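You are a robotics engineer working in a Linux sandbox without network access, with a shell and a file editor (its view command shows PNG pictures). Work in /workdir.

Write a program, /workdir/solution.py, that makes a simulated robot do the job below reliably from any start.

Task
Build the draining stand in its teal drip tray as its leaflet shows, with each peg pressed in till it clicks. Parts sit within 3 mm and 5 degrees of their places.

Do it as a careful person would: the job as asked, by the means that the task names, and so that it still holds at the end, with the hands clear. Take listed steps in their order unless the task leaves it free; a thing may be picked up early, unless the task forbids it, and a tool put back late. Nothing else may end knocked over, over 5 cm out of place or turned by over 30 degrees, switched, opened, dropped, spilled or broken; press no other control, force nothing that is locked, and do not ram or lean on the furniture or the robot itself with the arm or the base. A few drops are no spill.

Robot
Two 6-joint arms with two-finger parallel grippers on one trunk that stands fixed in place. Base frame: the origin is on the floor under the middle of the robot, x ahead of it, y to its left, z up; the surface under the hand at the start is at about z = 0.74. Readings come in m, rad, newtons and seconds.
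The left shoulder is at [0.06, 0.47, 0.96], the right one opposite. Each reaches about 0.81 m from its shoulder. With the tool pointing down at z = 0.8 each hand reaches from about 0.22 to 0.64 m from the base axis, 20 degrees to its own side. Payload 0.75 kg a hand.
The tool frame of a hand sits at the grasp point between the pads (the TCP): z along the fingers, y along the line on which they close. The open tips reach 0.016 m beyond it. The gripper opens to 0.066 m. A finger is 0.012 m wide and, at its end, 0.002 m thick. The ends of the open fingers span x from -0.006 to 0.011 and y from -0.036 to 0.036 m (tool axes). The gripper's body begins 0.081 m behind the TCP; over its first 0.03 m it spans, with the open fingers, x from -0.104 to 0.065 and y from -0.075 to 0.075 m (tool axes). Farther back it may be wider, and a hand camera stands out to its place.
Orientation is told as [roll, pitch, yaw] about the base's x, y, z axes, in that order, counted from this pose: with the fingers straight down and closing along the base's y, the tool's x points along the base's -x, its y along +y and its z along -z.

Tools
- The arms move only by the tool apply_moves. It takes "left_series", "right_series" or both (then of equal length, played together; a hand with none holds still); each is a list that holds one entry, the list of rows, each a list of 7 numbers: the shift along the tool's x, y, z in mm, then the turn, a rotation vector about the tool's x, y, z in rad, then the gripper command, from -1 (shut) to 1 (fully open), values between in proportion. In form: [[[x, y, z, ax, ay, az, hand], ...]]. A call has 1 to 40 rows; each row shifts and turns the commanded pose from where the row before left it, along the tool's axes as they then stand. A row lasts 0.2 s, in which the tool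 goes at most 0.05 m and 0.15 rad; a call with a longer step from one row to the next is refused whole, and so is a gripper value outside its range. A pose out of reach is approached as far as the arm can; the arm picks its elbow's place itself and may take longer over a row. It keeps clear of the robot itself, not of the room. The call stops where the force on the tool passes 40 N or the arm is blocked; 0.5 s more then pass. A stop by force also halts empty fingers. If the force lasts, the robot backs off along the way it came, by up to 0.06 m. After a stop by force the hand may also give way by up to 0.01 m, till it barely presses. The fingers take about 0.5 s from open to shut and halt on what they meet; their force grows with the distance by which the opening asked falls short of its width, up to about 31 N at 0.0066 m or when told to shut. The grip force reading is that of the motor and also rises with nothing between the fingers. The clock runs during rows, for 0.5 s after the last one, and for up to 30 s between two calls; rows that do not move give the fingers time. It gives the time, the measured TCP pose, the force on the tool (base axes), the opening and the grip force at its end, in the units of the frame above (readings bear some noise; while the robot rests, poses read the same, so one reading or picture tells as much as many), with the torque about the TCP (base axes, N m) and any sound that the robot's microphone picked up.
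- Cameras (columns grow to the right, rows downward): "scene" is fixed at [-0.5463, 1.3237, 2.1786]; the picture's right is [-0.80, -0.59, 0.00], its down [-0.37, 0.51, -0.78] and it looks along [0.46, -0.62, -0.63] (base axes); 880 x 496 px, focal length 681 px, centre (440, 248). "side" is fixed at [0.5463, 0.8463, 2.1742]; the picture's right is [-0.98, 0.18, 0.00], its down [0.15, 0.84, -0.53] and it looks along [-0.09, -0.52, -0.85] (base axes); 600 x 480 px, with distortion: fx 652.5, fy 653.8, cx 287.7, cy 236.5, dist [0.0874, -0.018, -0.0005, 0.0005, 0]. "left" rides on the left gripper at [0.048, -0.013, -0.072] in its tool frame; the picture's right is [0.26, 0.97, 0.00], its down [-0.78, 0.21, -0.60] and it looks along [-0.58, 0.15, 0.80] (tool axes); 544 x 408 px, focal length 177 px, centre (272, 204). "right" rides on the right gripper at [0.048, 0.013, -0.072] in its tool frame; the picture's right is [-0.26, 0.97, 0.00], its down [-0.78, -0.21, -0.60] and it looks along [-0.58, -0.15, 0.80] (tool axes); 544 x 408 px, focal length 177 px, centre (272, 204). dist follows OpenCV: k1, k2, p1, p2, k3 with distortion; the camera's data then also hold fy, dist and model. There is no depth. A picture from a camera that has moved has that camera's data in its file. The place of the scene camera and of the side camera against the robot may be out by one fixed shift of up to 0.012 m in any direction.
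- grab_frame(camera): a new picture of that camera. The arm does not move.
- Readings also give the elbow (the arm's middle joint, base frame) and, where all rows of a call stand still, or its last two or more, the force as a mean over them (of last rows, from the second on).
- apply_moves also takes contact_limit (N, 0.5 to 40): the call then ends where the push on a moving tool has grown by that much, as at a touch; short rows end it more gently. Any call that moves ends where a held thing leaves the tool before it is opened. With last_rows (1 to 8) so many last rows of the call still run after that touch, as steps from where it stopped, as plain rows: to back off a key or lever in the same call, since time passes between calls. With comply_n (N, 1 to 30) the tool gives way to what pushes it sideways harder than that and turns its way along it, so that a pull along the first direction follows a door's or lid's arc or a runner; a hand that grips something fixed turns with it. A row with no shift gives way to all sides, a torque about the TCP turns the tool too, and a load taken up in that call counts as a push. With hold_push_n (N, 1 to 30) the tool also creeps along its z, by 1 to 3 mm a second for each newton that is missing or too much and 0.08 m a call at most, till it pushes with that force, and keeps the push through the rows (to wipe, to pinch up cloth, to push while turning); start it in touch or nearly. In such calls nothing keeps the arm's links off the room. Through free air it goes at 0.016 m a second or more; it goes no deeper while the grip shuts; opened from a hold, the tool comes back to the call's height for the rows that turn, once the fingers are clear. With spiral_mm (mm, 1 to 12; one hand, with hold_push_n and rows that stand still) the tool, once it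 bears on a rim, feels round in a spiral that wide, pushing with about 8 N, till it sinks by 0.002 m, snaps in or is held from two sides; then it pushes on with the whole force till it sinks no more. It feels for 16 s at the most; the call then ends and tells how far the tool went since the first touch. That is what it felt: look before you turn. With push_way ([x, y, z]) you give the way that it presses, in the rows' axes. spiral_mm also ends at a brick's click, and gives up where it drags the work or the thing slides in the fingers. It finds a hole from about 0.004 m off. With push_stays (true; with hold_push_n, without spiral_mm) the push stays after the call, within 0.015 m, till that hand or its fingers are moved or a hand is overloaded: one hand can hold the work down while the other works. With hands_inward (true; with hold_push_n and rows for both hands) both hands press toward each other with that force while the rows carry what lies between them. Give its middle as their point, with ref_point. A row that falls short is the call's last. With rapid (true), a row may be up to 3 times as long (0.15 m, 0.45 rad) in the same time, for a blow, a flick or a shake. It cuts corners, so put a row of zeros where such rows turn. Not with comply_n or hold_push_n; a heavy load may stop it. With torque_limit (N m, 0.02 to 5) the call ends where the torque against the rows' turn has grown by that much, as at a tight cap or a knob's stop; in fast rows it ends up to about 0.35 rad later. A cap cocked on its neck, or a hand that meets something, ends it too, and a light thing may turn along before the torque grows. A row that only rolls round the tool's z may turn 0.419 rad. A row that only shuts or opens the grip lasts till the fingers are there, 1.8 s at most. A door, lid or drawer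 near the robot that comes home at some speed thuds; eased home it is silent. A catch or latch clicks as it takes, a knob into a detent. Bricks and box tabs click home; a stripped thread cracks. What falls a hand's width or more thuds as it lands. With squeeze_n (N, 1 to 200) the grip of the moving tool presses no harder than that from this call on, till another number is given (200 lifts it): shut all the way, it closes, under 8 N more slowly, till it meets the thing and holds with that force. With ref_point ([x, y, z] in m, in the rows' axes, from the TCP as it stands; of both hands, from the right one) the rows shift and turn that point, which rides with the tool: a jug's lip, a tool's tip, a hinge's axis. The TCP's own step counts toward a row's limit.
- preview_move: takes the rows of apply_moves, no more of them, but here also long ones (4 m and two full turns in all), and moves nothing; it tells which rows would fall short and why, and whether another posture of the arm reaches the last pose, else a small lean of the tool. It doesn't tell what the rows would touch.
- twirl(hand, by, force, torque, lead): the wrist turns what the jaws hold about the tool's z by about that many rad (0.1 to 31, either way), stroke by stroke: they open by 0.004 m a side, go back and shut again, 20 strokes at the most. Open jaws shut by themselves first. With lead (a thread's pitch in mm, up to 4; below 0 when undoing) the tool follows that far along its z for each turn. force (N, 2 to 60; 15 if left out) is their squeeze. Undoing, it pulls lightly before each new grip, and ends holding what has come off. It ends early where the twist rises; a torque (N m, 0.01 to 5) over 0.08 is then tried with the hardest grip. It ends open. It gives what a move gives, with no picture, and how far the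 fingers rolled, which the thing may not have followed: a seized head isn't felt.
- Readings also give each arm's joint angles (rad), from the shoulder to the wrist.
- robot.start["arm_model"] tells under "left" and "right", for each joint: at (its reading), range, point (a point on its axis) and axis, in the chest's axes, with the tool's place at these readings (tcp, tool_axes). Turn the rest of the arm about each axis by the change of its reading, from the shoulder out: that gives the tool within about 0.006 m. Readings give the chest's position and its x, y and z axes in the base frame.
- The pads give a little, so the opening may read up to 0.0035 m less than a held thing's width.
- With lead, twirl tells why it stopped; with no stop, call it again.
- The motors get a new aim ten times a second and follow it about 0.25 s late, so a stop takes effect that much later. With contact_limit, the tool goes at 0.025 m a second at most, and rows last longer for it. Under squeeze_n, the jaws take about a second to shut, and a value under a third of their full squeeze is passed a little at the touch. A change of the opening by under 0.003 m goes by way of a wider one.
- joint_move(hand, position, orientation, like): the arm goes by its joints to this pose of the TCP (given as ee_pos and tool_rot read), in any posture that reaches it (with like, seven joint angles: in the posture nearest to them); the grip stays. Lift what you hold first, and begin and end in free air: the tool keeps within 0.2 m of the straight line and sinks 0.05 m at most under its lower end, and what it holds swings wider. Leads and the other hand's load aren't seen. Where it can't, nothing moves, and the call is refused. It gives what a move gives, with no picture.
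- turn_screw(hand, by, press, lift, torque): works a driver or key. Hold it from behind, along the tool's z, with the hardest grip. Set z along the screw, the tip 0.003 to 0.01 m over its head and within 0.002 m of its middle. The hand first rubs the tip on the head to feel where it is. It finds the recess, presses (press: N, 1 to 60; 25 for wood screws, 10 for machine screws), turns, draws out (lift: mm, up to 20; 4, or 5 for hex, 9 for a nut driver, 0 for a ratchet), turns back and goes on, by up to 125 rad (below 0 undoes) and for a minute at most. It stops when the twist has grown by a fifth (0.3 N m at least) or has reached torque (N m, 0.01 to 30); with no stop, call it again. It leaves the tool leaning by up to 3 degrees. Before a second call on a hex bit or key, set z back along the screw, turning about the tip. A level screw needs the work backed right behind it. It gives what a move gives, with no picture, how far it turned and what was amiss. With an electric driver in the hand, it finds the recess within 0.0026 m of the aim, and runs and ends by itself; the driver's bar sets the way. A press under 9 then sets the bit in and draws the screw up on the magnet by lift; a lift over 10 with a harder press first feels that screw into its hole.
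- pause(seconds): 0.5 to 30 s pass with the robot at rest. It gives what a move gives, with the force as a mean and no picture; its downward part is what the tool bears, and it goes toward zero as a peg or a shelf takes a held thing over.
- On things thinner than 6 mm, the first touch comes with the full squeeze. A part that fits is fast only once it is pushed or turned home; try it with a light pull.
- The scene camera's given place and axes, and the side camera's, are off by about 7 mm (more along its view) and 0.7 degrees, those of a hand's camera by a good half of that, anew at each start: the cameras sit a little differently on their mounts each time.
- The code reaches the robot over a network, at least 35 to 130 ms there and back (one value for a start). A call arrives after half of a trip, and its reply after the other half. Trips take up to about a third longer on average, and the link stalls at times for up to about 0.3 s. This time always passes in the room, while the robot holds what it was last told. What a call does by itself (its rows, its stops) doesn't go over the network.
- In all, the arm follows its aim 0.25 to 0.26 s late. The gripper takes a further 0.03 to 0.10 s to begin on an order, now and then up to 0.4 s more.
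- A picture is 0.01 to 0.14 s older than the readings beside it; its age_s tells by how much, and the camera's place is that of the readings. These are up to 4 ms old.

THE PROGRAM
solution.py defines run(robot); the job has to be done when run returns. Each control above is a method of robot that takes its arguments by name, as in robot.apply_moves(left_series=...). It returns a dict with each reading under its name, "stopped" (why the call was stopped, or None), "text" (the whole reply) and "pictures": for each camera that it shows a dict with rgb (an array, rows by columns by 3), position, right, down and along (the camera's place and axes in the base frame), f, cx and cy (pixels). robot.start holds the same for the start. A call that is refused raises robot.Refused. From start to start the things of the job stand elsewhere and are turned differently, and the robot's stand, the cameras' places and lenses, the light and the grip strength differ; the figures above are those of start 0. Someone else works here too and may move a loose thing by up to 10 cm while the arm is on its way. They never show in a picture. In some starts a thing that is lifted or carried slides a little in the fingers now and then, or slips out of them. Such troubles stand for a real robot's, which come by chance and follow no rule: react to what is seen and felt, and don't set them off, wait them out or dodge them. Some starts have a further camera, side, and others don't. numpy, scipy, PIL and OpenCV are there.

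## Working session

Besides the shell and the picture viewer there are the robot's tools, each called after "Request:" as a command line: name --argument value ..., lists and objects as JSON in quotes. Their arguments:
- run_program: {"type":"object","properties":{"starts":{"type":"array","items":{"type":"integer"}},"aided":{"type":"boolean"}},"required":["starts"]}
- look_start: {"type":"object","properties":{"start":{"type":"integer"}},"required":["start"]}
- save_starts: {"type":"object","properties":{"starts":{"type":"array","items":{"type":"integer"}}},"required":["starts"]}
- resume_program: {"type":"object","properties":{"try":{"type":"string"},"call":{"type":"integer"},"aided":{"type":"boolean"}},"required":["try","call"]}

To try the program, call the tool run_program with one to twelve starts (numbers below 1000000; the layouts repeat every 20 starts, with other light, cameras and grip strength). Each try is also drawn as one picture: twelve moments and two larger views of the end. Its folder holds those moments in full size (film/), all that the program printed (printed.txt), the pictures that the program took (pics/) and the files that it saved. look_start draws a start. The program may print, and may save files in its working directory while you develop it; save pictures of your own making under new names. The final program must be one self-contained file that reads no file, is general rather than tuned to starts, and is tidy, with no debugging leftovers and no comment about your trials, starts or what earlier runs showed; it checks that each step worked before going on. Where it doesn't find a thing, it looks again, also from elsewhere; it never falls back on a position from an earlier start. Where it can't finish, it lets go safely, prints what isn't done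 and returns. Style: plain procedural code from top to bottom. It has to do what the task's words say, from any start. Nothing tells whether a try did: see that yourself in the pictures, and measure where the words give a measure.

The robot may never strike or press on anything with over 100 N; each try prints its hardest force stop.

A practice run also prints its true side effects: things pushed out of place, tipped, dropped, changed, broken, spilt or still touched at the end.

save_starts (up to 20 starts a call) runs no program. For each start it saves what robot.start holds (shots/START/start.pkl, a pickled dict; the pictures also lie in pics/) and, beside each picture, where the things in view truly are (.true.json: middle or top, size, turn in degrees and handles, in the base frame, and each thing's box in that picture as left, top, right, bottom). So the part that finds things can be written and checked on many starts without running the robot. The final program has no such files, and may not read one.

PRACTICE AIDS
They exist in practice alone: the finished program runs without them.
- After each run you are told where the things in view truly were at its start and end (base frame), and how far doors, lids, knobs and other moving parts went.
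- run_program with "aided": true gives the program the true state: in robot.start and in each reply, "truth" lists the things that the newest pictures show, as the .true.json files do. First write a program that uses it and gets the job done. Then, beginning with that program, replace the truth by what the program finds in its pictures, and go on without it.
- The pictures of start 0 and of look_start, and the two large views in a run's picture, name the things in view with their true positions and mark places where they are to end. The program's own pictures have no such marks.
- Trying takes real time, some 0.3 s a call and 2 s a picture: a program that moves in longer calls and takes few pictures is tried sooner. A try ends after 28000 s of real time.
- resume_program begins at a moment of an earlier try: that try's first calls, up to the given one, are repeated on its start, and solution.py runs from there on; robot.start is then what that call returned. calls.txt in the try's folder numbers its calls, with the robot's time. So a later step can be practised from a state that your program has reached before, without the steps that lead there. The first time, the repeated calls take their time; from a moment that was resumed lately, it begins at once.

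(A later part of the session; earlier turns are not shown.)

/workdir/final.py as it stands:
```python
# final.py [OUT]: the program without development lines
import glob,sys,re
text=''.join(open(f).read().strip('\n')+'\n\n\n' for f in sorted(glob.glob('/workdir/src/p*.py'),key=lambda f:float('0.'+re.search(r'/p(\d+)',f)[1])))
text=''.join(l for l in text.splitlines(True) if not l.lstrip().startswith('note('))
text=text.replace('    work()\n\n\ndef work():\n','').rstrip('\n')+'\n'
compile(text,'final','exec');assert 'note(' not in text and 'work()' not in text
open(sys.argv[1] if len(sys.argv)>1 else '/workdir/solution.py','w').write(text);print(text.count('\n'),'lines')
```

```bash
cd /workdir; cat src/p8_handling.py; cat exp_drop.py; cat rec.py
```

```text
# ---------------------------------------------------------------- watching parts

# Spreads: how far a thing may be from where it was last seen.
BAR_IN_HAND = (0.002, 0.0007, 0.002, 0.015, 0.022, 0.008)
PEG_IN_HAND = (0.0001, 0.0007, 0.001, 0.004, 0.04, 0.006)
ON_TABLE = (0.006, 0.006, 0.002, 0.004, 0.004, 0.03)
AT_REST = (0.005, 0.005, 0.002, 0.008, 0.012, 0.02)
IN_PLACE = (0.001, 0.001, 0.0005, 0.002, 0.002, 0.006)
HANGING = (0.001, 0.001, 0.001, 0.02, 0.03, 0.01)
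PUSHED = (0.015, 0.015, 0.001, 0.002, 0.002, 0.08)
SLIDES = np.array([(x, 0, z, 0, turn, 0) for x in range(-3, 4) for z in range(-4, 5) for turn in range(-4, 5)])


def see_stand(views):
    """Measures anew where the tray stands, together with the bars in it."""
    found = fit(WORLD['tray'], views, ON_TABLE, (6, 4, 2, 2), WORLD['things'], seated_bars())
    note('stand', found['met'], found['marks'], difference(WORLD['tray']['pose'], found['pose']) * 1000)
    if found['marks'] < 12:
        return WORLD['tray']['pose']
    if found['met'] < 0.45:
        WORLD['tray']['doubted'] = True
        raise Trouble('the tray is not where it was')
    set_tray(found['pose'])
    return found['pose']


def see_slot(slot, view):
    """Where this picture shows a slot to be, going by the tray and by the bars that the slot rests on."""
    tray = see_stand([view])
    target, shifts = tray @ SLOTS[slot]['seat'], []
    for below in SLOTS[slot]['on']:
        bar = placed()[below]
        found = fit(dict(bar, pose=tray @ bar['seat']), [view], IN_PLACE, (3, 2, 2), things_but(bar))
        contact = carry(target, (POCKETS[below] if bar['kind'] == 'bearer' else 0, 0, 0))
        shifts.append(carry(found['pose'] @ inverse(nearest_like(bar, tray @ SLOTS[below]['seat'])), contact) - contact)
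    if shifts:
        note('supports', *np.array(shifts) * 1000)
        skew = (shifts[-1] - shifts[0]) @ target[:3, 1] / (POCKETS[1] - POCKETS[0])
        target = shifted(target @ pose(turn=spin(2, skew)), np.mean(shifts, 0))
    return target


def fit_resting(part, views, others):
    if part.get('sunk'):
        return fit_standing(part, views, others)
    centre = pose(carry(inverse(part['pose']), middle(part)))
    return fit(part, views, spread_about(centre, spread_of(part, AT_REST)), (6, 4, 2, 2), others)


def see_part(part, views):
    """Measures anew where a part is. One that is not seen is lost, unless a hand holds it; there it may have swung."""
    holders, others = [arm for arm in ARMS.values() if arm['load'] is part], things_but(part)
    poses = [part['pose']] + [tool_pose(arm) @ pose(PAD, spin(1, turn)) @ pose(-PAD) @ arm['hold']
                              for arm in holders for turn in (-0.14, -0.07, 0.07, 0.14)]
    found = max((fit_resting(dict(part, pose=T), views, others) for T in poses), key=merit)
    last = fit_resting(dict(part, pose=found['pose']), views[-1:], others) if len(views) > 1 else found
    if last['marks'] >= 20 and last['met'] > found['met'] + 0.25:
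        found = last
    note('part', found['met'], found['marks'], last['met'], difference(part['pose'], found['pose']) * 1000)
    if found['met'] < 0.5 or found['marks'] < 8 or last['met'] < 0.4 and last['marks'] >= 20:
        if not holders:
            lose(part)
        raise Trouble('the %s is not where it was' % part['kind'])
    part['pose'] = found['pose']
    for arm in holders:
        arm['hold'] = inverse(tool_pose(arm)) @ part['pose']


def see_load(arm, view, sunk=None):
    """Measures how the held part sits in the fingers, where it may have slid or swung."""
    load, tool = arm['load'], tool_pose(arm, view['q'])
    is_peg = load['kind'] in PEGS
    along = arm['hold'][:3, 2 if is_peg else 0]
    between_pads = pose(PAD, spin(1, np.arctan2(along[0], along[2])))
    pads, fits = tool @ between_pads, []
    distances = np.abs(SLIDES) @ (3 if is_peg else 1, 0, 1, 0, 1, 0)
    for far, enough in enumerate((0.8, 0.62, 0.55, 0.5, 0.4)):
        for step in SLIDES[distances == far] * (0.004, 0, 0.004, 0, 0.07, 0):
            guess = dict(load, pose=moved(pads, step) @ inverse(between_pads) @ arm['hold'], sunk=sunk)
            spread = spread_about(inverse(guess['pose']) @ pads, PEG_IN_HAND if is_peg else BAR_IN_HAND)
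            found = fit(guess, [view], spread, (4, 2, 2) if is_peg else (6, 3, 2), things_but(load))
            fits.append((found['met'] * min(1, found['marks'] / 15) - 0.03 * far, found))
        rating, found = max(fits, key=lambda each: each[0])
        if rating > enough:
            note('load', far, found['met'], found['marks'], difference(arm['hold'], inverse(tool) @ found['pose']) * 1000)
            arm['hold'], load['pose'] = inverse(tool) @ found['pose'], found['pose']
            return
    raise Trouble('the %s is not seen in the hand' % load['kind'])


# ---------------------------------------------------------------- picking and handing over

def squared(part, hold):
    """The hold once the pads have drawn the part to their middle and lie flat on it."""
    if part['kind'] in PEGS:
        across = unit(np.cross(hold[:3, 2], np.cross((0, 1, 0), hold[:3, 2])))
    else:
        across = max(hold[:3, :3].T, key=lambda axis: abs(axis[1]))
    hold = pose(PAD, rotation(np.cross(across, (0, np.sign(across[1]), 0)))) @ pose(-PAD) @ hold
    return shifted(hold, (0, -hold[1, 3], 0))


def close_on(arm, part, width):
    """Shuts the fingers and checks by their opening that they hold the part."""
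    set_grip(arm, 0)
    note('closed', arm['opening'] * 1000, 'of', width * 1000)
    if not width - 0.005 < arm['opening'] < width + 0.003:
        set_grip(arm, width + SPARE)
        raise Trouble('the fingers missed the ' + part['kind'])
    arm.update(load=part, hold=squared(part, inverse(tool_pose(arm)) @ part['pose']), width=width)
    WORLD['click'] = False


def let_go(arm):
    arm['load'] = None
    set_grip(arm, arm['width'] + 0.008)


def close_in(arm, part, grip, way):
    """Brings the open fingers round a part in stages, and looks at it before and after each."""
    views = [look(arm)]
    see_part(part, views)
    for distance in (0.026, 0):
        glide(arm, shifted(part['pose'] @ grip, distance * way))
        views.append(look(arm))
        see_part(part, views)
    note('miss', difference(part['pose'] @ grip, tool_pose(arm)) * 1000)
    if size((part['pose'] @ grip - tool_pose(arm))[:3, 3]) > 0.008:
        raise Trouble('the fingers did not get round the ' + part['kind'])
    return views


def check_ends(peg, views):
    """Makes sure which end of a fallen peg is its tip."""
    turned = peg['pose'] @ pose((0, 0, PEGS[peg['kind']] + TENON), spin(1, np.pi))
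    as_known, other_way = (fit_resting(dict(peg, pose=T), views, things_but(peg)) for T in (peg['pose'], turned))
    if merit(other_way) > merit(as_known):
        peg['pose'] = other_way['pose']
        raise Trouble('the %s lies the other way round' % peg['kind'])


def pick(part, arm, tool, width):
    """Grips a part with the tool at the planned pose, lifts it and looks at how it is held."""
    park(partner(arm))
    set_grip(arm, width + SPARE)
    travel(arm, joints_for(arm, shifted(tool, RISE * UP)))
    views = close_in(arm, part, inverse(part['pose']) @ tool, UP)
    if part['kind'] in PEGS and not part['sunk']:
        check_ends(part, views)
    slot = hole_under(part) if part.get('sunk') == 'hole' else None
    close_on(arm, part, width)
    part.update(home=part.get('home', part['pose']), sunk=None)
    if slot is None or draw_out(arm, slot):
        glide(arm, shifted(tool_pose(arm), RISE * UP))
        see_load(arm, look(arm))


def push(bar, arm, tool, shift):
    """Slides a bar along its length with the fingertips against its end. It is then looked for anew."""
    at_end, way = inverse(bar['pose']) @ tool, unit(shift)
    park(partner(arm))
    set_grip(arm, 0.04)
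    travel(arm, joints_for(arm, shifted(tool, RISE * UP)))
    see_part(bar, [look(arm)])
    set_grip(arm, NEARLY_SHUT)
    for offset in (0.02 * UP, np.zeros(3), shift + 0.01 * way, shift - 0.01 * way + RISE * UP):
        goal = shifted(bar['pose'] @ at_end, offset)
        glide(arm, goal, 0.005)
        note('push', (tool_pose(arm) - goal)[:3, 3] * 1000, arm['force'])
        if size((tool_pose(arm) - goal)[:3, 3]) > 0.008:
            break
    lose(bar)
    back_off(arm)


def hand_over(giver, meeting, grip, width):
    """Holds the part out at the meeting pose, and lets go once the other hand has it."""
    taker, part = partner(giver), giver['load']
    park(taker)
    set_grip(taker, width + SPARE)
    travel(giver, joints_for(giver, meeting @ inverse(giver['hold'])))
    see_load(giver, look(giver))
    back = -(part['pose'] @ grip)[:3, 2]
    travel(taker, joints_for(taker, shifted(part['pose'] @ grip, RISE * back)))
    close_in(taker, part, grip, back)
    close_on(taker, part, width)
    let_go(giver)
    glide(giver, moved(tool_pose(giver), (0, 0, -RISE, 0, 0, 0)))
    park(giver)
    see_load(taker, look(taker))


def bring(arm, targets):
    """Carries the held part to a place over the handiest of the targets, by way of the other hand if need be.
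    Tells which arm then holds it, and the target's key."""
    part = arm['load']
    for handovers in (1, 2, 3, 2, 1, 0):
        grip = np.array([(inverse(arm['hold']), arm['width'], 0)], GRIP)
        ways = {key: rate_onward(arm, part, grip, target, handovers) for key, target in targets.items()}
        key = min(ways, key=lambda key: ways[key][0][0])
        (cost,), (first,) = ways[key]
        note('BRING', key, arm['hand'], 'cost', cost, 'handover' if first else 'direct')
        if first:
            hand_over(arm, *first)
            arm = partner(arm)
        elif np.isfinite(cost):
            tool = rate_rest(arm, dict(part, pose=targets[key]), grip, things_but(part))[1][0]
            park(partner(arm))
            travel(arm, joints_for(arm, shifted(tool, RISE * UP)))
            return arm, key
    raise Trouble('the %s cannot be brought to its place' % part['kind'])


# ---------------------------------------------------------------- setting parts in

SWINGS = (0.002, 0.002, 0.003, 0.003, 0.004)  # the wiggle's width, landing after landing


def align(arm, slot, sunk=None):
    """Looks at the held part and at its slot, and tells the pose that the part has to reach."""
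    view = look(arm)
    see_load(arm, view, sunk)
    return nearest_like(arm['load'], see_slot(slot, view))


def land(arm, slot, target, swing):
    """Brings the held part just over its slot, looks again, and lowers it with a wiggle till it bears on something."""
    part = arm['load']
    for _ in range(3):
        glide(arm, shifted(target, (ENTRY[part['kind']] + 0.008) * UP) @ inverse(arm['hold']))
        target = align(arm, slot)
        if size(part['pose'][:2, 2]) < 0.05 and size((part['pose'] - target)[:2, 3]) < 0.005:
            break
    if part['kind'] in BARS and size(part['pose'][:2, 2]) > 0.08:
        WORLD['tray']['doubted'] = True
        raise Trouble('something is in the way of the ' + part['kind'])
    lower(arm, target, arm['hold'], (swing, swing, 0 if part['kind'] in PEGS else 6 * swing))


def release(arm, slot):
    """Leaves the held part in its slot and lifts the hand clear."""
    ease_off(arm)
    settle(arm['load'], slot)
    let_go(arm)
    glide(arm, shifted(tool_pose(arm), RISE * UP))


def place_bar(arm, slot):
    """Lowers the held bar into its slot, anew if it seems to have landed on an edge, and lets go."""
    bar, target = arm['load'], align(arm, slot)
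    for tries, swing in enumerate(SWINGS):
        land(arm, slot, target, swing)
        target = align(arm, slot)
        note('HEIGHT', difference(target, bar['pose']) * 1000, 'F', bearing(arm))
        if (bar['pose'] - target)[2, 3] < AT_BOTTOM + 0.001 * tries:
            bar['unchecked'] = True
            return release(arm, slot)
        ease_off(arm)
    raise Trouble('the %s does not go into its place' % bar['kind'])


def check_bar(bar, views):
    """Keeps a bar that was set down as placed only if the pictures show it seated."""
    target = nearest_like(bar, see_stand(views) @ SLOTS[bar['slot']]['seat'])
    slot, bar['unchecked'] = bar.pop('slot'), False
    found = max((fit_resting(dict(bar, pose=T), views, things_but(bar)) for T in (target, bar['pose'])), key=merit)
    note('SEATED', slot, misfit(found, target) * 1000, difference(target, found['pose']) * 1000, found['met'], found['marks'])
    if found['met'] < 0.5:
        lose(bar)
        raise Trouble('the %s is not seen in its place' % bar['kind'])
    bar['pose'] = found['pose']
    if misfit(bar, target) > 0.0045:
        raise Trouble('the %s is not seated' % bar['kind'])
    bar['pose'] = flat_pose(*bar['pose'][:2, 3], slot_pose(slot)[2, 3], heading(bar['pose']))
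    settle(bar, slot)


def draw_out(arm, slot):
    """Lifts the held peg a little and tells whether it comes free. If its rail comes along, the peg sticks in its
    hole: it is put back and let go."""
    peg, rail, start = arm['load'], placed()[SLOTS[slot]['on'][0]], tool_pose(arm)
    hole = pose(carry(inverse(rail['pose']), slot_pose(slot)[:3, 3]))
    glide(arm, shifted(start, 0.009 * UP))
    view, rise = look(arm), (tool_pose(arm) - start)[2, 3]
    stays = fit(rail, [view], IN_PLACE, (4, 2, 2), things_but(rail))
    hanging = [dict(rail, pose=moved(rail['pose'] @ hole, (0, 0, rise, 0, slope, 0)) @ inverse(hole))
               for slope in (-0.04, 0, 0.04)]
    hangs = max((fit(guess, [view], spread_about(hole, HANGING), (4, 2, 2), things_but(rail)) for guess in hanging),
                key=lambda found: found['met'])
    lifted = (hangs['pose'] @ hole - stays['pose'] @ hole)[2, 3]
    note('DRAW', 'rise', rise * 1000, 'stays', stays['met'], stays['marks'], 'hangs', hangs['met'], hangs['marks'], lifted * 1000)
    if hangs['met'] < stays['met'] + 0.15 or lifted < rise / 2:
        return True
    lower(arm, start @ arm['hold'], arm['hold'], (0.001, 0.001, 0))
    peg['clicked'] = WORLD['click'] or peg['tried'].count(slot) > 1
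    release(arm, slot)
    return False


def sighted_level(arm, slot):
    """How high the held peg's tip stands over the bottom of its hole, endless if it is beside the hole,
    and the pose that it has down there."""
    target = align(arm, slot, 'hole')
    off = (arm['load']['pose'] - target)[:3, 3]
    note('HEIGHT', off * 1000, 'tilt', arm['load']['pose'][:2, 2] * 1000, 'F', bearing(arm), 'click', WORLD['click'])
    return off[2] if size(off[:2]) < 0.011 and off[2] > -0.007 else np.inf, target


def place_peg(arm, slot):
    """Sets the held peg into a hole and presses it, anew if it lands on the rim. It is let go if it clicks or sticks
    halfway, and drawn out again if it has dropped to the bottom without a click."""
    peg, target = arm['load'], align(arm, slot)
    for swing in SWINGS:
        WORLD['click'] = False
        land(arm, slot, target, swing)
        ease_off(arm)
        level, target = sighted_level(arm, slot)
        if level < ON_RIM and not WORLD['click']:
            gripped = carry(inverse(arm['hold']), PAD)[2] * UP
            felt = press(arm, carry(arm['hold'], gripped), carry(target, gripped), 19 if level > AT_BOTTOM else 13)
            if not WORLD['click']:
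                level, target = sighted_level(arm, slot)
                level = max(level, felt)
        note('PEG', peg['number'], 'slot', slot, 'level', level * 1000, 'click', WORLD['click'])
        if WORLD['click'] or AT_BOTTOM < level < IN_HOLE:
            peg['clicked'] = WORLD['click']
            return release(arm, slot)
        if level <= AT_BOTTOM:
            peg['tried'].append(slot)
            if draw_out(arm, slot):
                glide(arm, shifted(tool_pose(arm), RISE * UP))
            return
        glide(arm, shifted(tool_pose(arm), max(0.02 + (target - peg['pose'])[2, 3], 0.008) * UP))
    raise Trouble('the %s does not go into its hole' % peg['kind'])


def press_home(peg):
    """Presses with the fingertips on the head of a peg that stands in a hole. One that lies at the bottom without
    a click, or has withstood three presses, is left to be picked up again."""
    slot, length, ways = peg['slot'], PEGS[peg['kind']], []
    for arm in ARMS.values():
        costs, tools = rate_rest(arm, dict(peg, pose=slot_pose(slot)), PRESSES[peg['kind']], things_but(peg))
        costs += 0.3 * np.abs(joints_for(arm, tools) - arm['q']).sum(1)
        ways.append((costs.min(), arm, tools[costs.argmin()]))
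    cost, arm, tool = min(ways, key=lambda way: way[0])
    if not np.isfinite(cost):
        raise Trouble('no hand can press on the ' + peg['kind'])
    park(partner(arm))
    set_grip(arm, 0.03)
    travel(arm, joints_for(arm, shifted(tool, 0.025 * UP)))
    view, tip = look(arm), fingertip(tool)
    home = carry(see_slot(slot, view), length * UP)
    see_part(peg, [view])
    head = pose((*carry(peg['pose'], length * UP)[:2], home[2]), tool[:3, :3])
    set_grip(arm, NEARLY_SHUT)
    glide(arm, shifted(head, 0.012 * UP) @ inverse(tip))
    WORLD['click'] = False
    level = lower(arm, head, tip, (0, 0, 0))
    peg['presses'] = peg.get('presses', 0) + 1
    hardest = min(19 + 6 * peg['presses'], 34) if level > AT_BOTTOM else 19
    after = press(arm, tip[:3, 3], home, hardest)
    note('PRESSED', peg['number'], 'slot', slot, 'level', level * 1000, after * 1000, 'click', WORLD['click'])
    peg['clicked'] = WORLD['click']
    settle(peg, slot)
    if not peg['clicked'] and after < -AT_BOTTOM:
        lose(peg)
    elif not peg['clicked'] and (after < AT_BOTTOM or peg['presses'] % 3 == 0):
        peg['pose'][2, 3] = slot_pose(slot)[2, 3] + max(after, 0)
        peg['tried'].append(peg.pop('slot'))
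    glide(arm, shifted(tool_pose(arm), 0.03 * UP))


# ---- development only: the fingers open by themselves while bars are carried
_play, _pick, DROPS = play, pick, dict(picks=0)
def pick(*plan):
    if 'dice' not in DROPS:
        DROPS['dice'] = np.random.default_rng(int(abs(WORLD['robot'].start['left_ee_pos'][0] * 1e4 + WORLD['robot'].start['right_ee_pos'][1] * 1e6)))
        DROPS['when'] = list(DROPS['dice'].choice(7, 3, replace=False))
    DROPS['left'] = int(DROPS['dice'].choice([1, 2, 2, 2, 3])) if DROPS['picks'] in DROPS['when'] and plan[0]['kind'] in BARS else -1
    DROPS['picks'] += 1
    _pick(*plan)
def play(arm, aims):
    if arm['load'] and DROPS.get('left', -1) > 0:
        DROPS['left'] -= 1
        if DROPS['left'] == 0:
            _play(arm, aims[:max(1, int(len(aims) * DROPS['dice'].uniform(0.5, 1.0)))])
            print('DROP', arm['load']['kind'], arm['hand'], middle(arm['load']) * 1000)
            set_grip(arm, arm['width'] + 0.012)
            set_grip(arm, 0)
            arm['aim'] = arm['q'].copy()
            feel_loads()
    _play(arm, aims)


# ---- development only
import pickle, time, traceback, base64, sys, zlib
np.set_printoptions(linewidth=220, suppress=True, precision=1)
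LOG, NOTES = [], []
CAP, MAXSET = 2700, 16
class Capped(BaseException): pass
def note(*a):
    NOTES.append(' '.join(['[%d]' % (len(LOG) - 1)] + [str(np.round(x, 2) if isinstance(x, (float, np.floating)) else x) for x in a]))
_print = print
def print(*a):
    if len(a) > 1 and isinstance(a[1], (ValueError, LookupError)): a = (*a, traceback.format_exc())
    note('PRINT', *a); _print('[%d]' % (len(LOG) - 1), *[str(x)[:160] if 'Traceback' not in str(x) else str(x)[-500:] for x in a], flush=True)
def blob():
    return zlib.compress(pickle.dumps((ARMS, {k: v for k, v in WORLD.items() if k not in ('robot', 'views')})), 1)
def slim(o):
    return dict(o, pictures={k: dict(p, rgb=None) for k, p in o.get('pictures', {}).items()})
class Rec:
    def __init__(s, robot):
        s.r = robot; LOG.append(('start', {}, robot.start)); s.start = robot.start; s.Refused = robot.Refused
    def __getattr__(s, n):
        f = getattr(s.r, n)
        def g(**k):
            if LOG[-1][2].get('time_s', 0) - s.start['time_s'] > CAP or sum('Setback' in x for x in NOTES) > MAXSET: raise Capped()
            b = blob()
            o = f(**k)
            LOG.append((n, dict(k, blob=b), slim(o)))
            if n == 'apply_moves':
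                x = [l for l in o['text'].split('\n') if not l.startswith(('left_', 'right_', 'chest', 'time_s')) and 'joints allow' not in l and 'truth' not in l[:8] and 'stops so far' not in l]
                if x: (note if x == ['heard: snap'] else print)('REPLY', x)
            return o
        return g
def restore(robot):
    arms, world = pickle.loads(zlib.decompress(base64.b64decode(STATE)))
    ARMS.update(arms); WORLD.update(world, robot=robot)
    for a in ARMS.values(): take_reading(a, robot.start)
_run = run
def run(robot):
    t0, w0 = time.process_time(), time.time()
    try: _run(Rec(robot))
    except Capped: print('CAPPED', unfinished())
    except Exception: print(traceback.format_exc())
    finally:
        LOG.append(('end', dict(blob=blob()), {}))
        pickle.dump(LOG, open('log.pkl', 'wb'))
        open('notes.txt', 'w').write('\n'.join(NOTES) + '\n')
        print('sim %.0f' % max(l[2].get('time_s', 0) for l in LOG), 'cpu %.0f wall %.0f calls %d pictures %d' % (time.process_time() - t0, time.time() - w0, len(LOG), sum(l[0] == 'grab_frame' for l in LOG)))
```

```bash
cd /workdir; cat src/p5_parts.py src/p6_looking.py src/p65_stand.py
```

```text
# ---------------------------------------------------------------- finding parts

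CELL = 0.002
PLAN = np.mgrid[0.12:0.86:CELL, -0.56:0.66:CELL].T  # the table as a grid of cells
HALF_TURN = np.radians(np.arange(0, 180, 2))
# Spreads: how far a guess may be off, as three shifts and three turns.
LYING = (0.012, 0.008, 0.008, 0.2, 0.08, 0.05)
SUNK = {'holder': (0.006, 0.006, 0.001, 0.003, 0.003, 0.001), 'hole': (0.001, 0.001, 0.0015, 0.06, 0.06, 0.001)}


def level_points(height):
    return np.dstack([PLAN, np.full(PLAN.shape[:2], height)]).astype(np.float32)


def plan_view(views, height, layer=lambda view: view['image']):
    """A layer of the pictures as seen from above at one height, blended. What is hardly seen fades to the mean."""
    points, total, weights = level_points(height), 0, 0
    for view in views:
        pixels, rays = project(view, points), view['pose'][:3, 3].astype(np.float32) - points
        weight = (sample(view['free'], pixels) > 2) * rays[..., 2] ** 2 * 0.01 / (rays ** 2).sum(2) ** 2.5
        total, weights = total + np.atleast_3d(sample(layer(view), pixels)) * weight[..., None], weights + weight
    return ((total + 0.02 * total.sum((0, 1)) / weights.sum()) / (weights[..., None] + 0.02)).astype(np.float32)


def search_plan(image, yaws, rate):
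    """For each cell, the best rating over all headings, and that heading. rate is handed a function
    that gives the image's means over a box at (u, v) of some length and width, in the turned axes."""
    rows, columns = image.shape[:2]
    best, best_yaw = np.full((rows, columns), -np.inf), np.zeros((rows, columns))
    for yaw in yaws:
        c, s = abs(np.cos(yaw)), abs(np.sin(yaw))
        extent = (int(columns * c + rows * s), int(columns * s + rows * c))
        warp = cv2.getRotationMatrix2D((columns / 2, rows / 2), np.degrees(yaw), 1)
        warp[:, 2] += (np.array(extent) - (columns, rows)) / 2
        turned = cv2.warpAffine(image, warp, extent, borderMode=cv2.BORDER_REPLICATE)

        def mean(u, v, length, width):
            box = tuple(2 * int(side / CELL / 2) + 1 for side in (length, width))
            return np.roll(cv2.blur(turned, box), (-round(v / CELL), -round(u / CELL)), (0, 1))

        rating = cv2.warpAffine(rate(mean), warp, (columns, rows), flags=cv2.INTER_LINEAR | cv2.WARP_INVERSE_MAP)
        best_yaw[rating > best] = yaw
        best = np.maximum(best, rating)
    return best, best_yaw


def peaks(rating, yaws, least, length, width, count):
    """The best cells as (rating, x, y, heading), each ruling out a strip around itself."""
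    rating, found = rating.copy(), []
    while len(found) < count and rating.max() > least:
        cell = np.unravel_index(rating.argmax(), rating.shape)
        found.append((rating[cell], *PLAN[cell], yaws[cell]))
        local = np.abs((PLAN - PLAN[cell]) @ spin(2, yaws[cell])[:2, :2])
        rating[(local[..., 0] < length / 2) & (local[..., 1] < width / 2)] = -np.inf
    return found


def find_leaflet(views):
    """The leaflet, by the line where its white foot meets the table; or None."""
    image = plan_view(views, TABLE + 0.002)
    white = np.clip(4 * (image.min(2) / (image.max(2) + 0.15) - 0.42), 0, 1) * (image.min(2) > 0.35)

    def rate(mean):
        beside = mean(0.012, 0.235, 0.014, 0.03) + mean(0.012, -0.235, 0.014, 0.03)
        return mean(0.009, 0, 0.012, 0.41) - mean(-0.009, 0, 0.012, 0.41) - 0.15 * beside

    rating, yaws = search_plan(white.astype(np.float32), np.radians(np.arange(-50, 51)), rate)
    rating[(PLAN[..., 0] < 0.4) | (np.abs(PLAN[..., 1]) > 0.4)] = 0
    for rated, x, y, yaw in peaks(rating, yaws, 0.35, 1, 1, 1):
        return dict(kind='leaflet', pose=flat_pose(x, y, TABLE, yaw) @ pose(turn=spin(1, 0.46)), met=rated)
    return None


def best_views(thing, views, count):
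    """The pictures that show most of the thing from nearest."""
    points = carry(thing['pose'], np.linspace(*SHAPES[thing['kind']]['bounds'], 7))
    worth = [np.mean((sample(view['free'], project(view, points)) > 4) / size(points - view['pose'][:3, 3]) ** 2)
             for view in views]
    return [views[i] for i in np.argsort(worth)[::-1][:count] if worth[i] > 0]


def overlaps(thing, others):
    points = carry(thing['pose'], load_balls(thing['kind'], np.eye(4))[:, :3])
    solid = [other for other in others if other['kind'] not in ('tray', 'holder')]
    return any((box_gaps(other, points) < 0.001).sum() > 3 for other in solid)


def merit(found):
    """The share of a fit's edges that are met, less if few of them are in view."""
    return found['met'] * found['marks'] / (found['marks'] + 200 * SHAPES[found['kind']]['radius'])


def choose(guesses, wanted, others, least):
    """The set of guesses that fits best, of the kinds wanted and not where something else is."""
    guesses = [guess for guess in sorted(guesses, key=merit, reverse=True)
               if merit(guess) > least and guess['kind'] in wanted and not overlaps(guess, others)
               and load_balls(guess['kind'], guess['pose'])[:, 2].min() > TABLE + 0.004]
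    sets = []
    for kinds in permutations(sorted({guess['kind'] for guess in guesses})):
        chosen = []
        for guess in sorted(guesses, key=lambda guess: kinds.index(guess['kind'])):
            alike = sum(each['kind'] == guess['kind'] for each in chosen)
            if alike < wanted.count(guess['kind']) and not overlaps(guess, chosen):
                chosen.append(guess)
        sets.append(chosen)
    return max(sets, key=lambda chosen: sum((merit(each) - 0.4) * SHAPES[each['kind']]['radius'] for each in chosen))


def fit_standing(peg, views, others):
    """Fits a peg that stands upright in the holder, or in a hole, where it may lean to any side."""
    leans = [(0, 0, 0)] + list(0.09 * spin(2, np.arange(6) * np.pi / 3)[..., 0]) * (peg['sunk'] == 'hole')
    guesses = [dict(peg, pose=pose(peg['pose'][:3, 3], rotation(lean))) for lean in leans]
    return max((fit(guess, views, SUNK[peg['sunk']], (6, 4, 2, 2), others) for guess in guesses),
               key=lambda found: merit(found) - 0.5 * size(found['pose'][:2, 2]))


def find_standing_pegs(views, wanted, others, holes):
    """Pegs stand in one of the given holes, or in the holder, where they show as spots that no picture sees blue."""
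    def blue(view):
        return (view['image'][..., 2] > 0.85 * view['image'][..., 0]).astype(np.float32) * (1 - view['teal'])

    share = (plan_view(views, PEG_FOOT + 0.022, blue) + plan_view(views, PEG_FOOT + 0.032, blue))[..., 0] / 2
    beside = np.min([np.roll(cv2.blur(share, (5, 5)), shift, (0, 1))
                     for shift in ((9, 0), (-9, 0), (0, 9), (0, -9))], 0)
    rating = 0.5 * beside + 0.5 * cv2.blur(share, (19, 19)) - 2.5 * cv2.blur(share, (3, 3))
    spots = [pose((x, y, PEG_FOOT)) for _, x, y, _ in peaks(rating, np.zeros(rating.shape), 0.1, 0.04, 0.04, 14)]
    guesses = [dict(kind=kind, pose=foot, sunk=sunk) for sunk, feet in (('holder', spots), ('hole', holes))
               for foot in feet for kind in PEGS]
    guesses = [fit_standing(guess, best_views(guess, views, 10), others)
               for guess in guesses if not overlaps(guess, others)]
    return choose([guess for guess in guesses if guess['marks'] > 70], wanted, others, 0.55)


def spread_of(thing, spread):
    """A spread given along and across a part's length, put in the order of its own axes."""
    return np.array(spread)[[2, 1, 0, 5, 4, 3]] if thing['kind'] in PEGS else np.array(spread)


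def resting_poses(kind, axis):
    """The ways in which a part may lie along the x of a pose, with its middle at that pose's origin."""
    if kind in PEGS:
        return axis @ pose(turn=spin(1, np.array([-1, 1]) * np.pi / 2)) @ pose((0, 0, -(PEGS[kind] + TENON) / 2))
    return axis @ pose(turn=spin(0, np.arange(4) * np.pi / 2))


def fit_lying(kinds, axis, views, others):
    """Fits of all the ways to lie about an axis; if none is good, also where the best one fits along its length."""
    def fit_all(axis):
        ways = [dict(kind=kind, pose=T) for kind in kinds for T in resting_poses(kind, axis)]
        near = best_views(ways[0], views, 6)
        fits = [fit(way, near, spread_of(way, LYING), (6, 4, 2, 2), others) for way in ways]
        best = int(np.argmax([merit(found) for found in fits]))
        return fits, fits[best], fits[best]['pose'] @ inverse(ways[best]['pose']) @ axis, near

    fits, best, axis, near = fit_all(axis)
    if 0.4 < merit(best) < 0.78:
        slides = SHAPES[best['kind']]['radius'] * np.linspace(-0.9, 0.9, 25)[:, None] * axis[:3, 0]
        merits = [merit(fit(dict(best, pose=shifted(best['pose'], slide)), near, spread_of(best, LYING), (3,), others))
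                  for slide in slides]
        fits += fit_all(shifted(axis, slides[np.argmax(merits)]))[0]
    return fits


def bright_strips(views, length, tops):
    """The axes of strips of bright wood with darker borders, in plan views at some heights."""
    def rate(mean):
        halves = [(u, mean(u, 0, length / 2 - 0.004, 0.016)) for u in (-length / 4, length / 4)]
        sides = sum(np.tanh(5 * (inside - mean(u, v, length / 2, 0.004)))
                    for u, inside in halves for v in (-0.016, 0.016))
        ends = sum(np.tanh(5 * (mean(u - out, 0, 0.004, 0.016) - mean(u + out, 0, 0.004, 0.016)))
                   for u, out in ((-length / 2, -0.006), (length / 2, 0.006)))
        return (sides + 0.7 * ends) / 5.4

    images = [plan_view(views, TABLE + top) for top in tops]
    ratings, yaws = np.swapaxes([search_plan(np.log(image[..., 0] + 0.05), HALF_TURN, rate) for image in images], 0, 1)
    ratings *= np.array([cv2.blur(image[..., 0] - 1.15 * image[..., 2], (3, 3)) > 0.05 for image in images])
    level = ratings.argmax(0)
    strips = peaks(ratings.max(0), np.take_along_axis(yaws, level[None], 0)[0], 0.3, 1.2 * length, 0.03, 40)
    return [flat_pose(x, y, TABLE + tops[level.flat[size(PLAN - (x, y)).argmin()]] - 0.012, yaw)
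            for _, x, y, yaw in strips]


def strange_edges(view, things):
    """Where the picture shows wood among edges that belong to no known thing: the cosine and sine of their doubled
    direction, blurred so that a rod's two flanks add up."""
    strange, eye = (view['free'] > 4).astype(np.uint8), view['pose'][:3, 3]
    for thing in things:
        if thing['kind'] in ('tray', *BARS, *PEGS):
            for x, y in project(view, carry(thing['pose'], outline(thing, eye)[0][:, :3])).astype(int).tolist():
                cv2.circle(strange, (x, y), 3, 0, -1)
    red, blue = view['image'][..., 0], view['image'][..., 2]
    down, right = np.gradient(np.log(red + 0.05))
    weight = strange / (right ** 2 + down ** 2 + 0.04 ** 2)
    doubled = np.dstack([right ** 2 - down ** 2, 2 * right * down]) * weight[..., None]
    return (cv2.GaussianBlur(doubled, (0, 0), 4) * (red > 1.25 * blue)[..., None]).astype(np.float32)


def rod_axes(views, length, things):
    """Lines at any slope on which the strange edges of several pictures agree."""
    grid = np.vstack([level_points(TABLE + height)[::2, ::2] for height in np.arange(0.006, 0.075, 0.004)])
    planes = np.zeros(grid.shape + (3,), np.float32)
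    for view in views:
        cosine, sine = np.moveaxis(sample(strange_edges(view, things), project(view, grid)), 2, 0)
        angle, rays = np.arctan2(sine, cosine) / 2, grid - view['pose'][:3, 3]
        normals = unit(np.cross(rays, np.dstack([-np.sin(angle), np.cos(angle)]) @ view['pose'][:3, :2].T))
        strength = np.hypot(cosine, sine) * (size(rays) < 0.4)
        planes += strength[..., None, None] * normals[..., None] * normals[..., None, :]
    strong = np.trace(planes, axis1=2, axis2=3) > 0.3
    points, (values, vectors) = grid[strong], np.linalg.eigh(planes[strong])
    ratings, axes = np.sqrt(values[:, 2] * np.maximum(values[:, 1], 0)) - 2 * values[:, 0], []
    for thing in things:
        ratings[box_gaps(thing, points) < 0.002] = 0
    while len(axes) < 40 and ratings.max(initial=0) > 0.1:
        best = ratings.argmax()
        along = vectors[best, :, 0]
        ahead, aside = (points - points[best]) @ along, size(np.cross(points - points[best], along))
        in_line = (aside < 0.006) & (np.abs(ahead) < length) & (np.abs(vectors[:, :, 0] @ along) > 0.95)
        weights = np.maximum(ratings, 0) ** 2 * in_line
        turn = spin(2, np.arctan2(along[1], along[0])) @ spin(1, -np.arcsin(along[2]))
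        axes.append(pose(points[best] + along * np.average(ahead, weights=weights), turn))
        note('   rod', ratings[best], axes[-1][:3, 3] * 1000, along * 10)
        ratings[(aside < 0.014) & (np.abs(ahead) < length / 2)] = 0
    return axes


def find_lying(views, wanted, others):
    """Parts of the wanted kinds that lie about."""
    lengths = {kind: PEGS[kind] - TENON if kind in PEGS else BARS[kind]['length'] for kind in wanted}
    tops = (0.020, 0.027, 0.035) if len(wanted) > 2 else (0.020, 0.027, 0.035, 0.045, 0.055)
    guesses = []
    for length in sorted(set(lengths.values()), reverse=True):
        kinds, tried = [kind for kind in lengths if lengths[kind] == length], 0
        for axis in rod_axes(views, length, others) if kinds[0] in PEGS else bright_strips(views, length, tops):
            sure = [guess for guess in guesses if merit(guess) > 0.78]
            rough = dict(kind=kinds[0], pose=resting_poses(kinds[0], axis)[0])
            if tried < (20 if kinds[0] in PEGS else 8) and not overlaps(rough, others + sure):
                guesses += fit_lying(kinds, axis, views, others)
                tried += 1
    return choose(guesses, wanted, others, 0.64)


# ---------------------------------------------------------------- looking around

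def look(arm):
    picture = listen(WORLD['robot'].grab_frame(camera=arm['hand']))['pictures'][arm['hand']]
    return make_view(picture, arm)


def viewpoints(arm, points, lowest, count=400):
    """Clear postures with the hand somewhere over the points."""
    chance, tries = WORLD['chance'], 30 * count
    low, high = np.r_[points.min(0)[:2] - 0.12, lowest], np.r_[points.max(0)[:2] + 0.12, lowest + 0.16]
    places = chance.uniform(low, high, (tries, 3))
    turns = rotation(chance.normal(0, (0.35, 0.35, 0), (tries, 3))) @ spin(2, chance.uniform(-np.pi, np.pi, tries))
    q = joints_for(arm, pose(places, turns @ DOWN))
    q = q[(room(q) > 0.08) & (np.abs(q[:, 3]) < 1.4) & (places[:, 0] > 0.17) & (np.abs(places[:, 1] - 0.05) < 0.52)]
    return q[:2 * count][clearance(arm, q[:2 * count]) > 0.035][:count]


def sight_quality(arm, q, points):
    """How well the hand's camera sees each point from each posture: near, steep and past the fingers."""
    eyes = tool_pose(arm, q) @ eye_in_tool(arm)
    free = cv2.erode(np.pad(~finger_mask(arm, 12), 1).astype(np.float32), np.ones((15, 15)))[1:-1, 1:-1]
    rays = eyes[:, None, :3, 3] - points
    shown = sample(free, project(dict(arm['lens'], pose=eyes), points))
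    return shown * np.maximum(unit(rays)[..., 2], 0) * (0.22 / np.maximum(size(rays), 0.19)) ** 2


def visit(arm, postures):
    """Takes a picture from each of the postures that can be reached, nearest first."""
    postures = list(postures)
    while postures:
        goal = postures.pop(int(np.argmin([size((q - arm['q']) * (2, 2, 1, 1, 1, 0.7)) for q in postures])))
        if find_route(arm, goal) is not None:
            travel(arm, goal)
            yield look(arm)


def survey(arm, points, count, lowest=0.86):
    """Pictures that together show the points well."""
    q = viewpoints(arm, points, lowest)
    if len(q) == 0:
        return []
    quality, seen, chosen = sight_quality(arm, q, points), np.zeros(len(points)), []
    for _ in range(min(count, len(q))):
        gain = -np.exp(-(seen + quality)).sum(1)
        gain[chosen] = -np.inf
        chosen.append(int(gain.argmax()))
        seen += quality[chosen[-1]]
    return list(visit(arm, q[chosen]))


def table_points(x, y):
    grid = np.mgrid[x[0]:x[1]:0.03, y[0]:y[1]:0.03].reshape(2, -1).T
    return np.c_[grid, np.full(len(grid), TABLE + 0.02)]


def park(arm):
    """Takes the hand up and to its own side."""
    side = np.sign(arm['shoulder'][1])
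    goal = joints_for(arm, pose((0.29, 0.44 * side, 1.02), DOWN))
    if np.abs(goal - arm['q']).max() > 0.1:
        travel(arm, goal)


def telling_postures(arm, tray, count):
    """Postures from which sightings of the tray tell most about the arm's errors."""
    rim = carry(tray['pose'], SHAPES['tray']['edges'][::6, :3])
    q = viewpoints(arm, rim, 0.87, 1500)
    quality = sight_quality(arm, q, rim)
    worth = quality.mean(1) * (quality > 0).mean(1) ** 3
    best = np.argsort(-worth)[:len(q) // 4]
    effects = np.array([error_effect(arm, each, arm['errors'], tray['pose'][:3, 3])[1] for each in q[best]])
    effects = np.concatenate([effects, np.tile(-np.eye(6)[:, (0, 1, 5)], (len(best), 1, 1))], 2)
    effects *= np.sqrt(worth[best, None, None]) / np.array([0.0005] * 3 + [0.002] * 3)[:, None]
    gains, known, chosen = np.swapaxes(effects, 1, 2) @ effects, np.diag(np.r_[ERROR_SPREAD, 1, 1, 1] ** -2.0), []
    for _ in range(count):
        telling = np.linalg.slogdet(known + gains)[1]
        telling[chosen] = -np.inf
        chosen.append(int(telling.argmax()))
        known = known + gains[chosen[-1]]
    return q[best[chosen]]


def calibrate(tray):
    """Measures both arms' errors on the tray and returns the pictures taken since it last moved."""
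    sightings = []
    for arm in ARMS.values():
        park(partner(arm))
        for count in (5, 7, 5, 5):
            for view in visit(arm, telling_postures(arm, tray, count)):
                sighting = sight_tray(view, tray)
                sightings += [sighting] if sighting else []
            if not sightings:
                continue
            result = solve_errors(sightings, 0)
            if (result['misses'] > 6).sum() > 1:
                result = min((solve_errors(sightings, at) for at in range(len(sightings))), key=lambda r: r['cost'])
            tray['pose'] = result['tray']
            for each, errors in zip(ARMS.values(), result['errors']):
                each['errors'] = errors
            if sum(s['view']['arm'] is arm and miss < 6 for s, miss in zip(sightings, result['misses'])) >= 10:
                break
        else:
            raise Trouble('the %s arm could not measure itself on the tray' % arm['hand'])
    views = [sighting['view'] for sighting in sightings[result['moved_at']:]]
    for view in views:
        place_view(view)
    note('calibration', result['moved_at'], result['misses'], result['errors'] * 1000, tray['pose'][:2, 3] * 1000, np.degrees(heading(tray['pose'])))
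    return views


# ---------------------------------------------------------------- the stand

def stand_slots():
    """The places in the leaflet's order, each with its pose in the tray's axes and the slots that it rests on."""
    slots = [dict(kind='bearer', seat=flat_pose(x, 0, TRAY_FLOOR + 0.014, np.pi / 2), on=()) for x in POCKETS]
    slots += [dict(kind=kind, seat=pose((0, y, TRAY_FLOOR + 0.026)), on=(0, 1))
              for kind, y in zip(('plate rail', 'plate rail', 'cup rail'), LANES)]
    for kind, rail in (('long peg', 4), ('short peg', 3), ('short peg', 2)):
        slots += [dict(kind=kind, seat=shifted(slots[rail]['seat'], (x, 0, 0.0122 - TENON)), on=(rail,), hole=hole)
                  for hole, x in enumerate(BARS[slots[rail]['kind']]['holes'])]
    return slots


SLOTS = stand_slots()
# Heights above a part's seat: where it first meets its slot, and where a peg counts as down, in, or on the rim.
ENTRY = {'bearer': 0.008, 'plate rail': 0.015, 'cup rail': 0.015, 'long peg': TENON, 'short peg': TENON}
AT_BOTTOM = 0.0025
IN_HOLE = 0.0075
ON_RIM = 0.011


def placed():
    return {thing['slot']: thing for thing in WORLD['things'] if 'slot' in thing}


def seated_bars():
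    return [part for part in placed().values() if part['kind'] in BARS and not part.get('unchecked')]


def unfinished():
    """The slots that are empty, or hold a bar not yet seen seated or a peg that has not clicked."""
    done = [part['slot'] for part in seated_bars() + [part for part in placed().values() if part.get('clicked')]]
    return [slot for slot in range(len(SLOTS)) if slot not in done]


def free_slots(kind):
    return [slot for slot in range(len(SLOTS)) if SLOTS[slot]['kind'] == kind and slot not in placed()]


def slot_pose(slot):
    return WORLD['tray']['pose'] @ SLOTS[slot]['seat']


def set_tray(T):
    WORLD['tray']['pose'] = flat_pose(*T[:2, 3], TABLE, heading(T))
    for part in placed().values():
        part['pose'] = WORLD['tray']['pose'] @ part['seat']


def settle(part, slot):
    """Records that a part sits in a slot and from now on moves with the tray."""
    if part['kind'] in PEGS:
        level = np.clip((part['pose'] - slot_pose(slot))[2, 3], 0, 0.006)
        tip = slot_pose(slot)[:3, 3] + level * UP
        part.update(sunk='hole', pose=slot_pose(slot) if part.get('clicked') else pose(tip, part['pose'][:3, :3]))
    part.update(slot=slot, seat=inverse(WORLD['tray']['pose']) @ part['pose'])


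def nearest_like(part, target):
    ways = target @ like_turns(part['kind'], 360)
    return ways[np.argmax(np.einsum('kij,ij->k', ways[:, :3, :3], part['pose'][:3, :3]))]


def misfit(part, target):
    """How far the part's corners are from where they belong, at most."""
    return size(corners(part) - corners(dict(part, pose=nearest_like(part, target)))).max()


def hole_under(peg):
    """The free slot in whose hole the peg's tip stands, if any."""
    for slot in free_slots(peg['kind']):
        off = carry(inverse(slot_pose(slot)), peg['pose'][:3, 3])
        if size(off[:2]) < 0.005 and abs(off[2]) < IN_HOLE and peg['pose'][2, 2] > 0.95:
            return slot
    return None


def hole_cost(peg, slot):
    """How unlikely the peg is to click in this hole. The pegs fit a rail's holes in the order in which they
    stand in the holder, counted from either end of the rail; holes that gave no click are put back."""
    rail, = SLOTS[slot]['on']
    last = len(BARS[SLOTS[rail]['kind']]['holes']) - 1
    pairs = [(other['number'] % 4, SLOTS[at]['hole']) for at, other in [*placed().items(), (slot, peg)]
             if SLOTS[at]['on'] == (rail,)]
    in_order = all(number == hole for number, hole in pairs) or all(number == last - hole for number, hole in pairs)
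    return peg['tried'].count(slot) + 1.5 * (not in_order) + 0.3 * (rail != (3, 2, 4)[peg['number'] // 4 % 3])


def targets_for(part):
    """The poses of the slots that the part may go to next."""
    costs = {slot: hole_cost(part, slot) if part['kind'] in PEGS else 0 for slot in free_slots(part['kind'])}
    return {slot: slot_pose(slot) for slot, cost in costs.items() if cost == min(costs.values())}
```

```bash
cd /workdir; (timeout 500 python3 mock.py 1 12 2>&1 | tail -8); python3 final.py v/final.py && python3 lint.py v/final.py; cat t71.py; ls runs | tail -30; cat runs/047*173*/printed.txt 2>/dev/null | head -30
```

```text
The stand is built, and every peg has clicked.
1 sim 1179 calls 387 looks 159 cpu 11 | b L 0.8 0(0.5) | b R 3.0 1(0.6) | p L 0.3 2(0.2) | p L 2.5 >3(1.7) 3(0.2) | c L 0.9 4(0.4) | l8 R 0.3 6(0.1) 5(0.6) P | l9 R 0.3 6(0.1) | s0 R 0.2 10(0.1) P | s1 R 0.4 9(0.3) | s2 R 0.7 8(0.5) P | s3 R 1.0 7(0.5) | s4 R 0.1 14(0.1) P | s5 R 0.3 13(0.2) | s6 R 0.5 12(0.4) P | s7 R 0.6 11(0.5)
The stand is built, and every peg has clicked.
12 sim 1256 calls 395 looks 174 cpu 10 | b L 1.6 0(1.0) | b L 3.1 >1(2.8) 1(0.6) | p L 1.8 2(0.8) | p L 5.5 >3(4.4) 3(2.1) | c L 4.7 4(inf) >4(4.4) >4(3.4) 4(1.1) | l8 R 1.1 6(0.4) 5(0.9) P | l9 R 1.0 6(0.4) | s0 R 0.3 10(0.2) P | s1 R 0.7 9(0.5) | s2 R 1.0 8(0.3) P | s3 R 1.1 7(0.5) | s4 R 0.3 14(0.1) P | s5 R 0.4 13(0.2) | s6 R 0.5 12(0.3) P | s7 R 0.7 11(0.5)
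2258 lines
unused globals ['run']
no docstring fit_resting(4)
# moved bars: how often is there no plan, and does a push help?
from mock import *
import mock,copy
G['note']=lambda *a:None
rng=np.random.default_rng(int(sys.argv[1]));tot=bad=fixed=0
for s in map(int,sys.argv[2:]):
  for rep in range(7):
    world(s);WORLD['streak']=0
    kind=rng.choice(['bearer','plate rail'])
    for k in (['bearer'] if kind!='bearer' else []):
        for p,sl in zip([t for t in WORLD['things'] if t['kind']==k],free_slots(k)): p['pose']=slot_pose(sl);settle(p,sl)
    parts=[t for t in WORLD['things'] if t['kind']==kind];b=parts[rng.integers(2)]
    for _ in range(50):
        d=rng.choice([0.03,0.03,rng.uniform(0.03,0.1)]);a=rng.uniform(0,6.283);sh=d*np.array([np.cos(a),np.sin(a),0])
        P=np.vstack([carry(shifted(b['pose'],sh*f),SHAPES[kind]['edges'][:,:3]) for f in (0.25,0.5,0.75,1)])
        g=min(box_gaps(o,P).min() for o in things_but(b))
        if g>0.0003: break
    else: continue
    b['pose']=shifted(b['pose'],sh);tot+=1;log=[];t0=time.time()
    for _ in range(6):
        parts=[t for t in WORLD['things'] if t['kind']==kind and 'slot' not in t]
        if not parts: break
        if len(log)==0 and all(grip_cost([p],p,np.zeros(3))<0.9 for p in parts): break
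        plan=plan_pick(parts)
        if plan:
            sl=min(free_slots(kind),key=lambda sl:size(slot_pose(sl)[:3,3]-plan[1]['shoulder']));plan[0]['pose']=slot_pose(sl);settle(plan[0],sl)
            if log: log.append('picked')
        else:
            try:
                bar,arm,tool,shift=plan_push(parts);bar['pose']=shifted(bar['pose'],shift);log.append('push %s%s %s'%(bar['kind'],'*'*(bar is b),np.round(shift[:2]*1000)))
            except Trouble as e: log.append('FAIL');break
    if log: bad+=1;fixed+=log[-1]=='picked';print(s,kind,'at',middle(b)[:2]*1000,'moved',sh[:2]*1000,'gap %.0f'%(g*1000),log,'%.0fs'%(time.time()-t0),flush=True)
print('cases',tot,'no plan',bad,'fixed',fixed)
045_start150
045_start151
045_start152
045_start154
045_start157
045_start158
046_start160
046_start161
046_start162
046_start163
046_start164
046_start165
046_start166
046_start167
046_start168
046_start169
046_start170
046_start171
047_start172
047_start173
047_start174
047_start175
047_start176
047_start177
047_start178
047_start179
047_start180
047_start181
047_start182
047_start183
Setback: the bearer is not where it was
Setback: no hand can bring a bearer to its place
Setback: no hand can bring a bearer to its place
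Setback: no hand can bring a bearer to its place
Setback: no hand can bring a bearer to its place
Setback: no hand can bring a bearer to its place
Setback: no hand can bring a bearer to its place
Setback: no hand can bring a bearer to its place
Setback: no hand can bring a bearer to its place
Setback: no hand can bring a bearer to its place
Setback: no hand can bring a bearer to its place
Setback: no hand can bring a bearer to its place
Setback: no hand can bring a bearer to its place
Setback: no hand can bring a bearer to its place
Setback: no hand can bring a bearer to its place
Setback: no hand can bring a bearer to its place
Not done: bearer, plate rail, plate rail, cup rail, long peg, long peg, short peg, short peg, short peg, short peg, short peg, short peg, short peg, short peg
```

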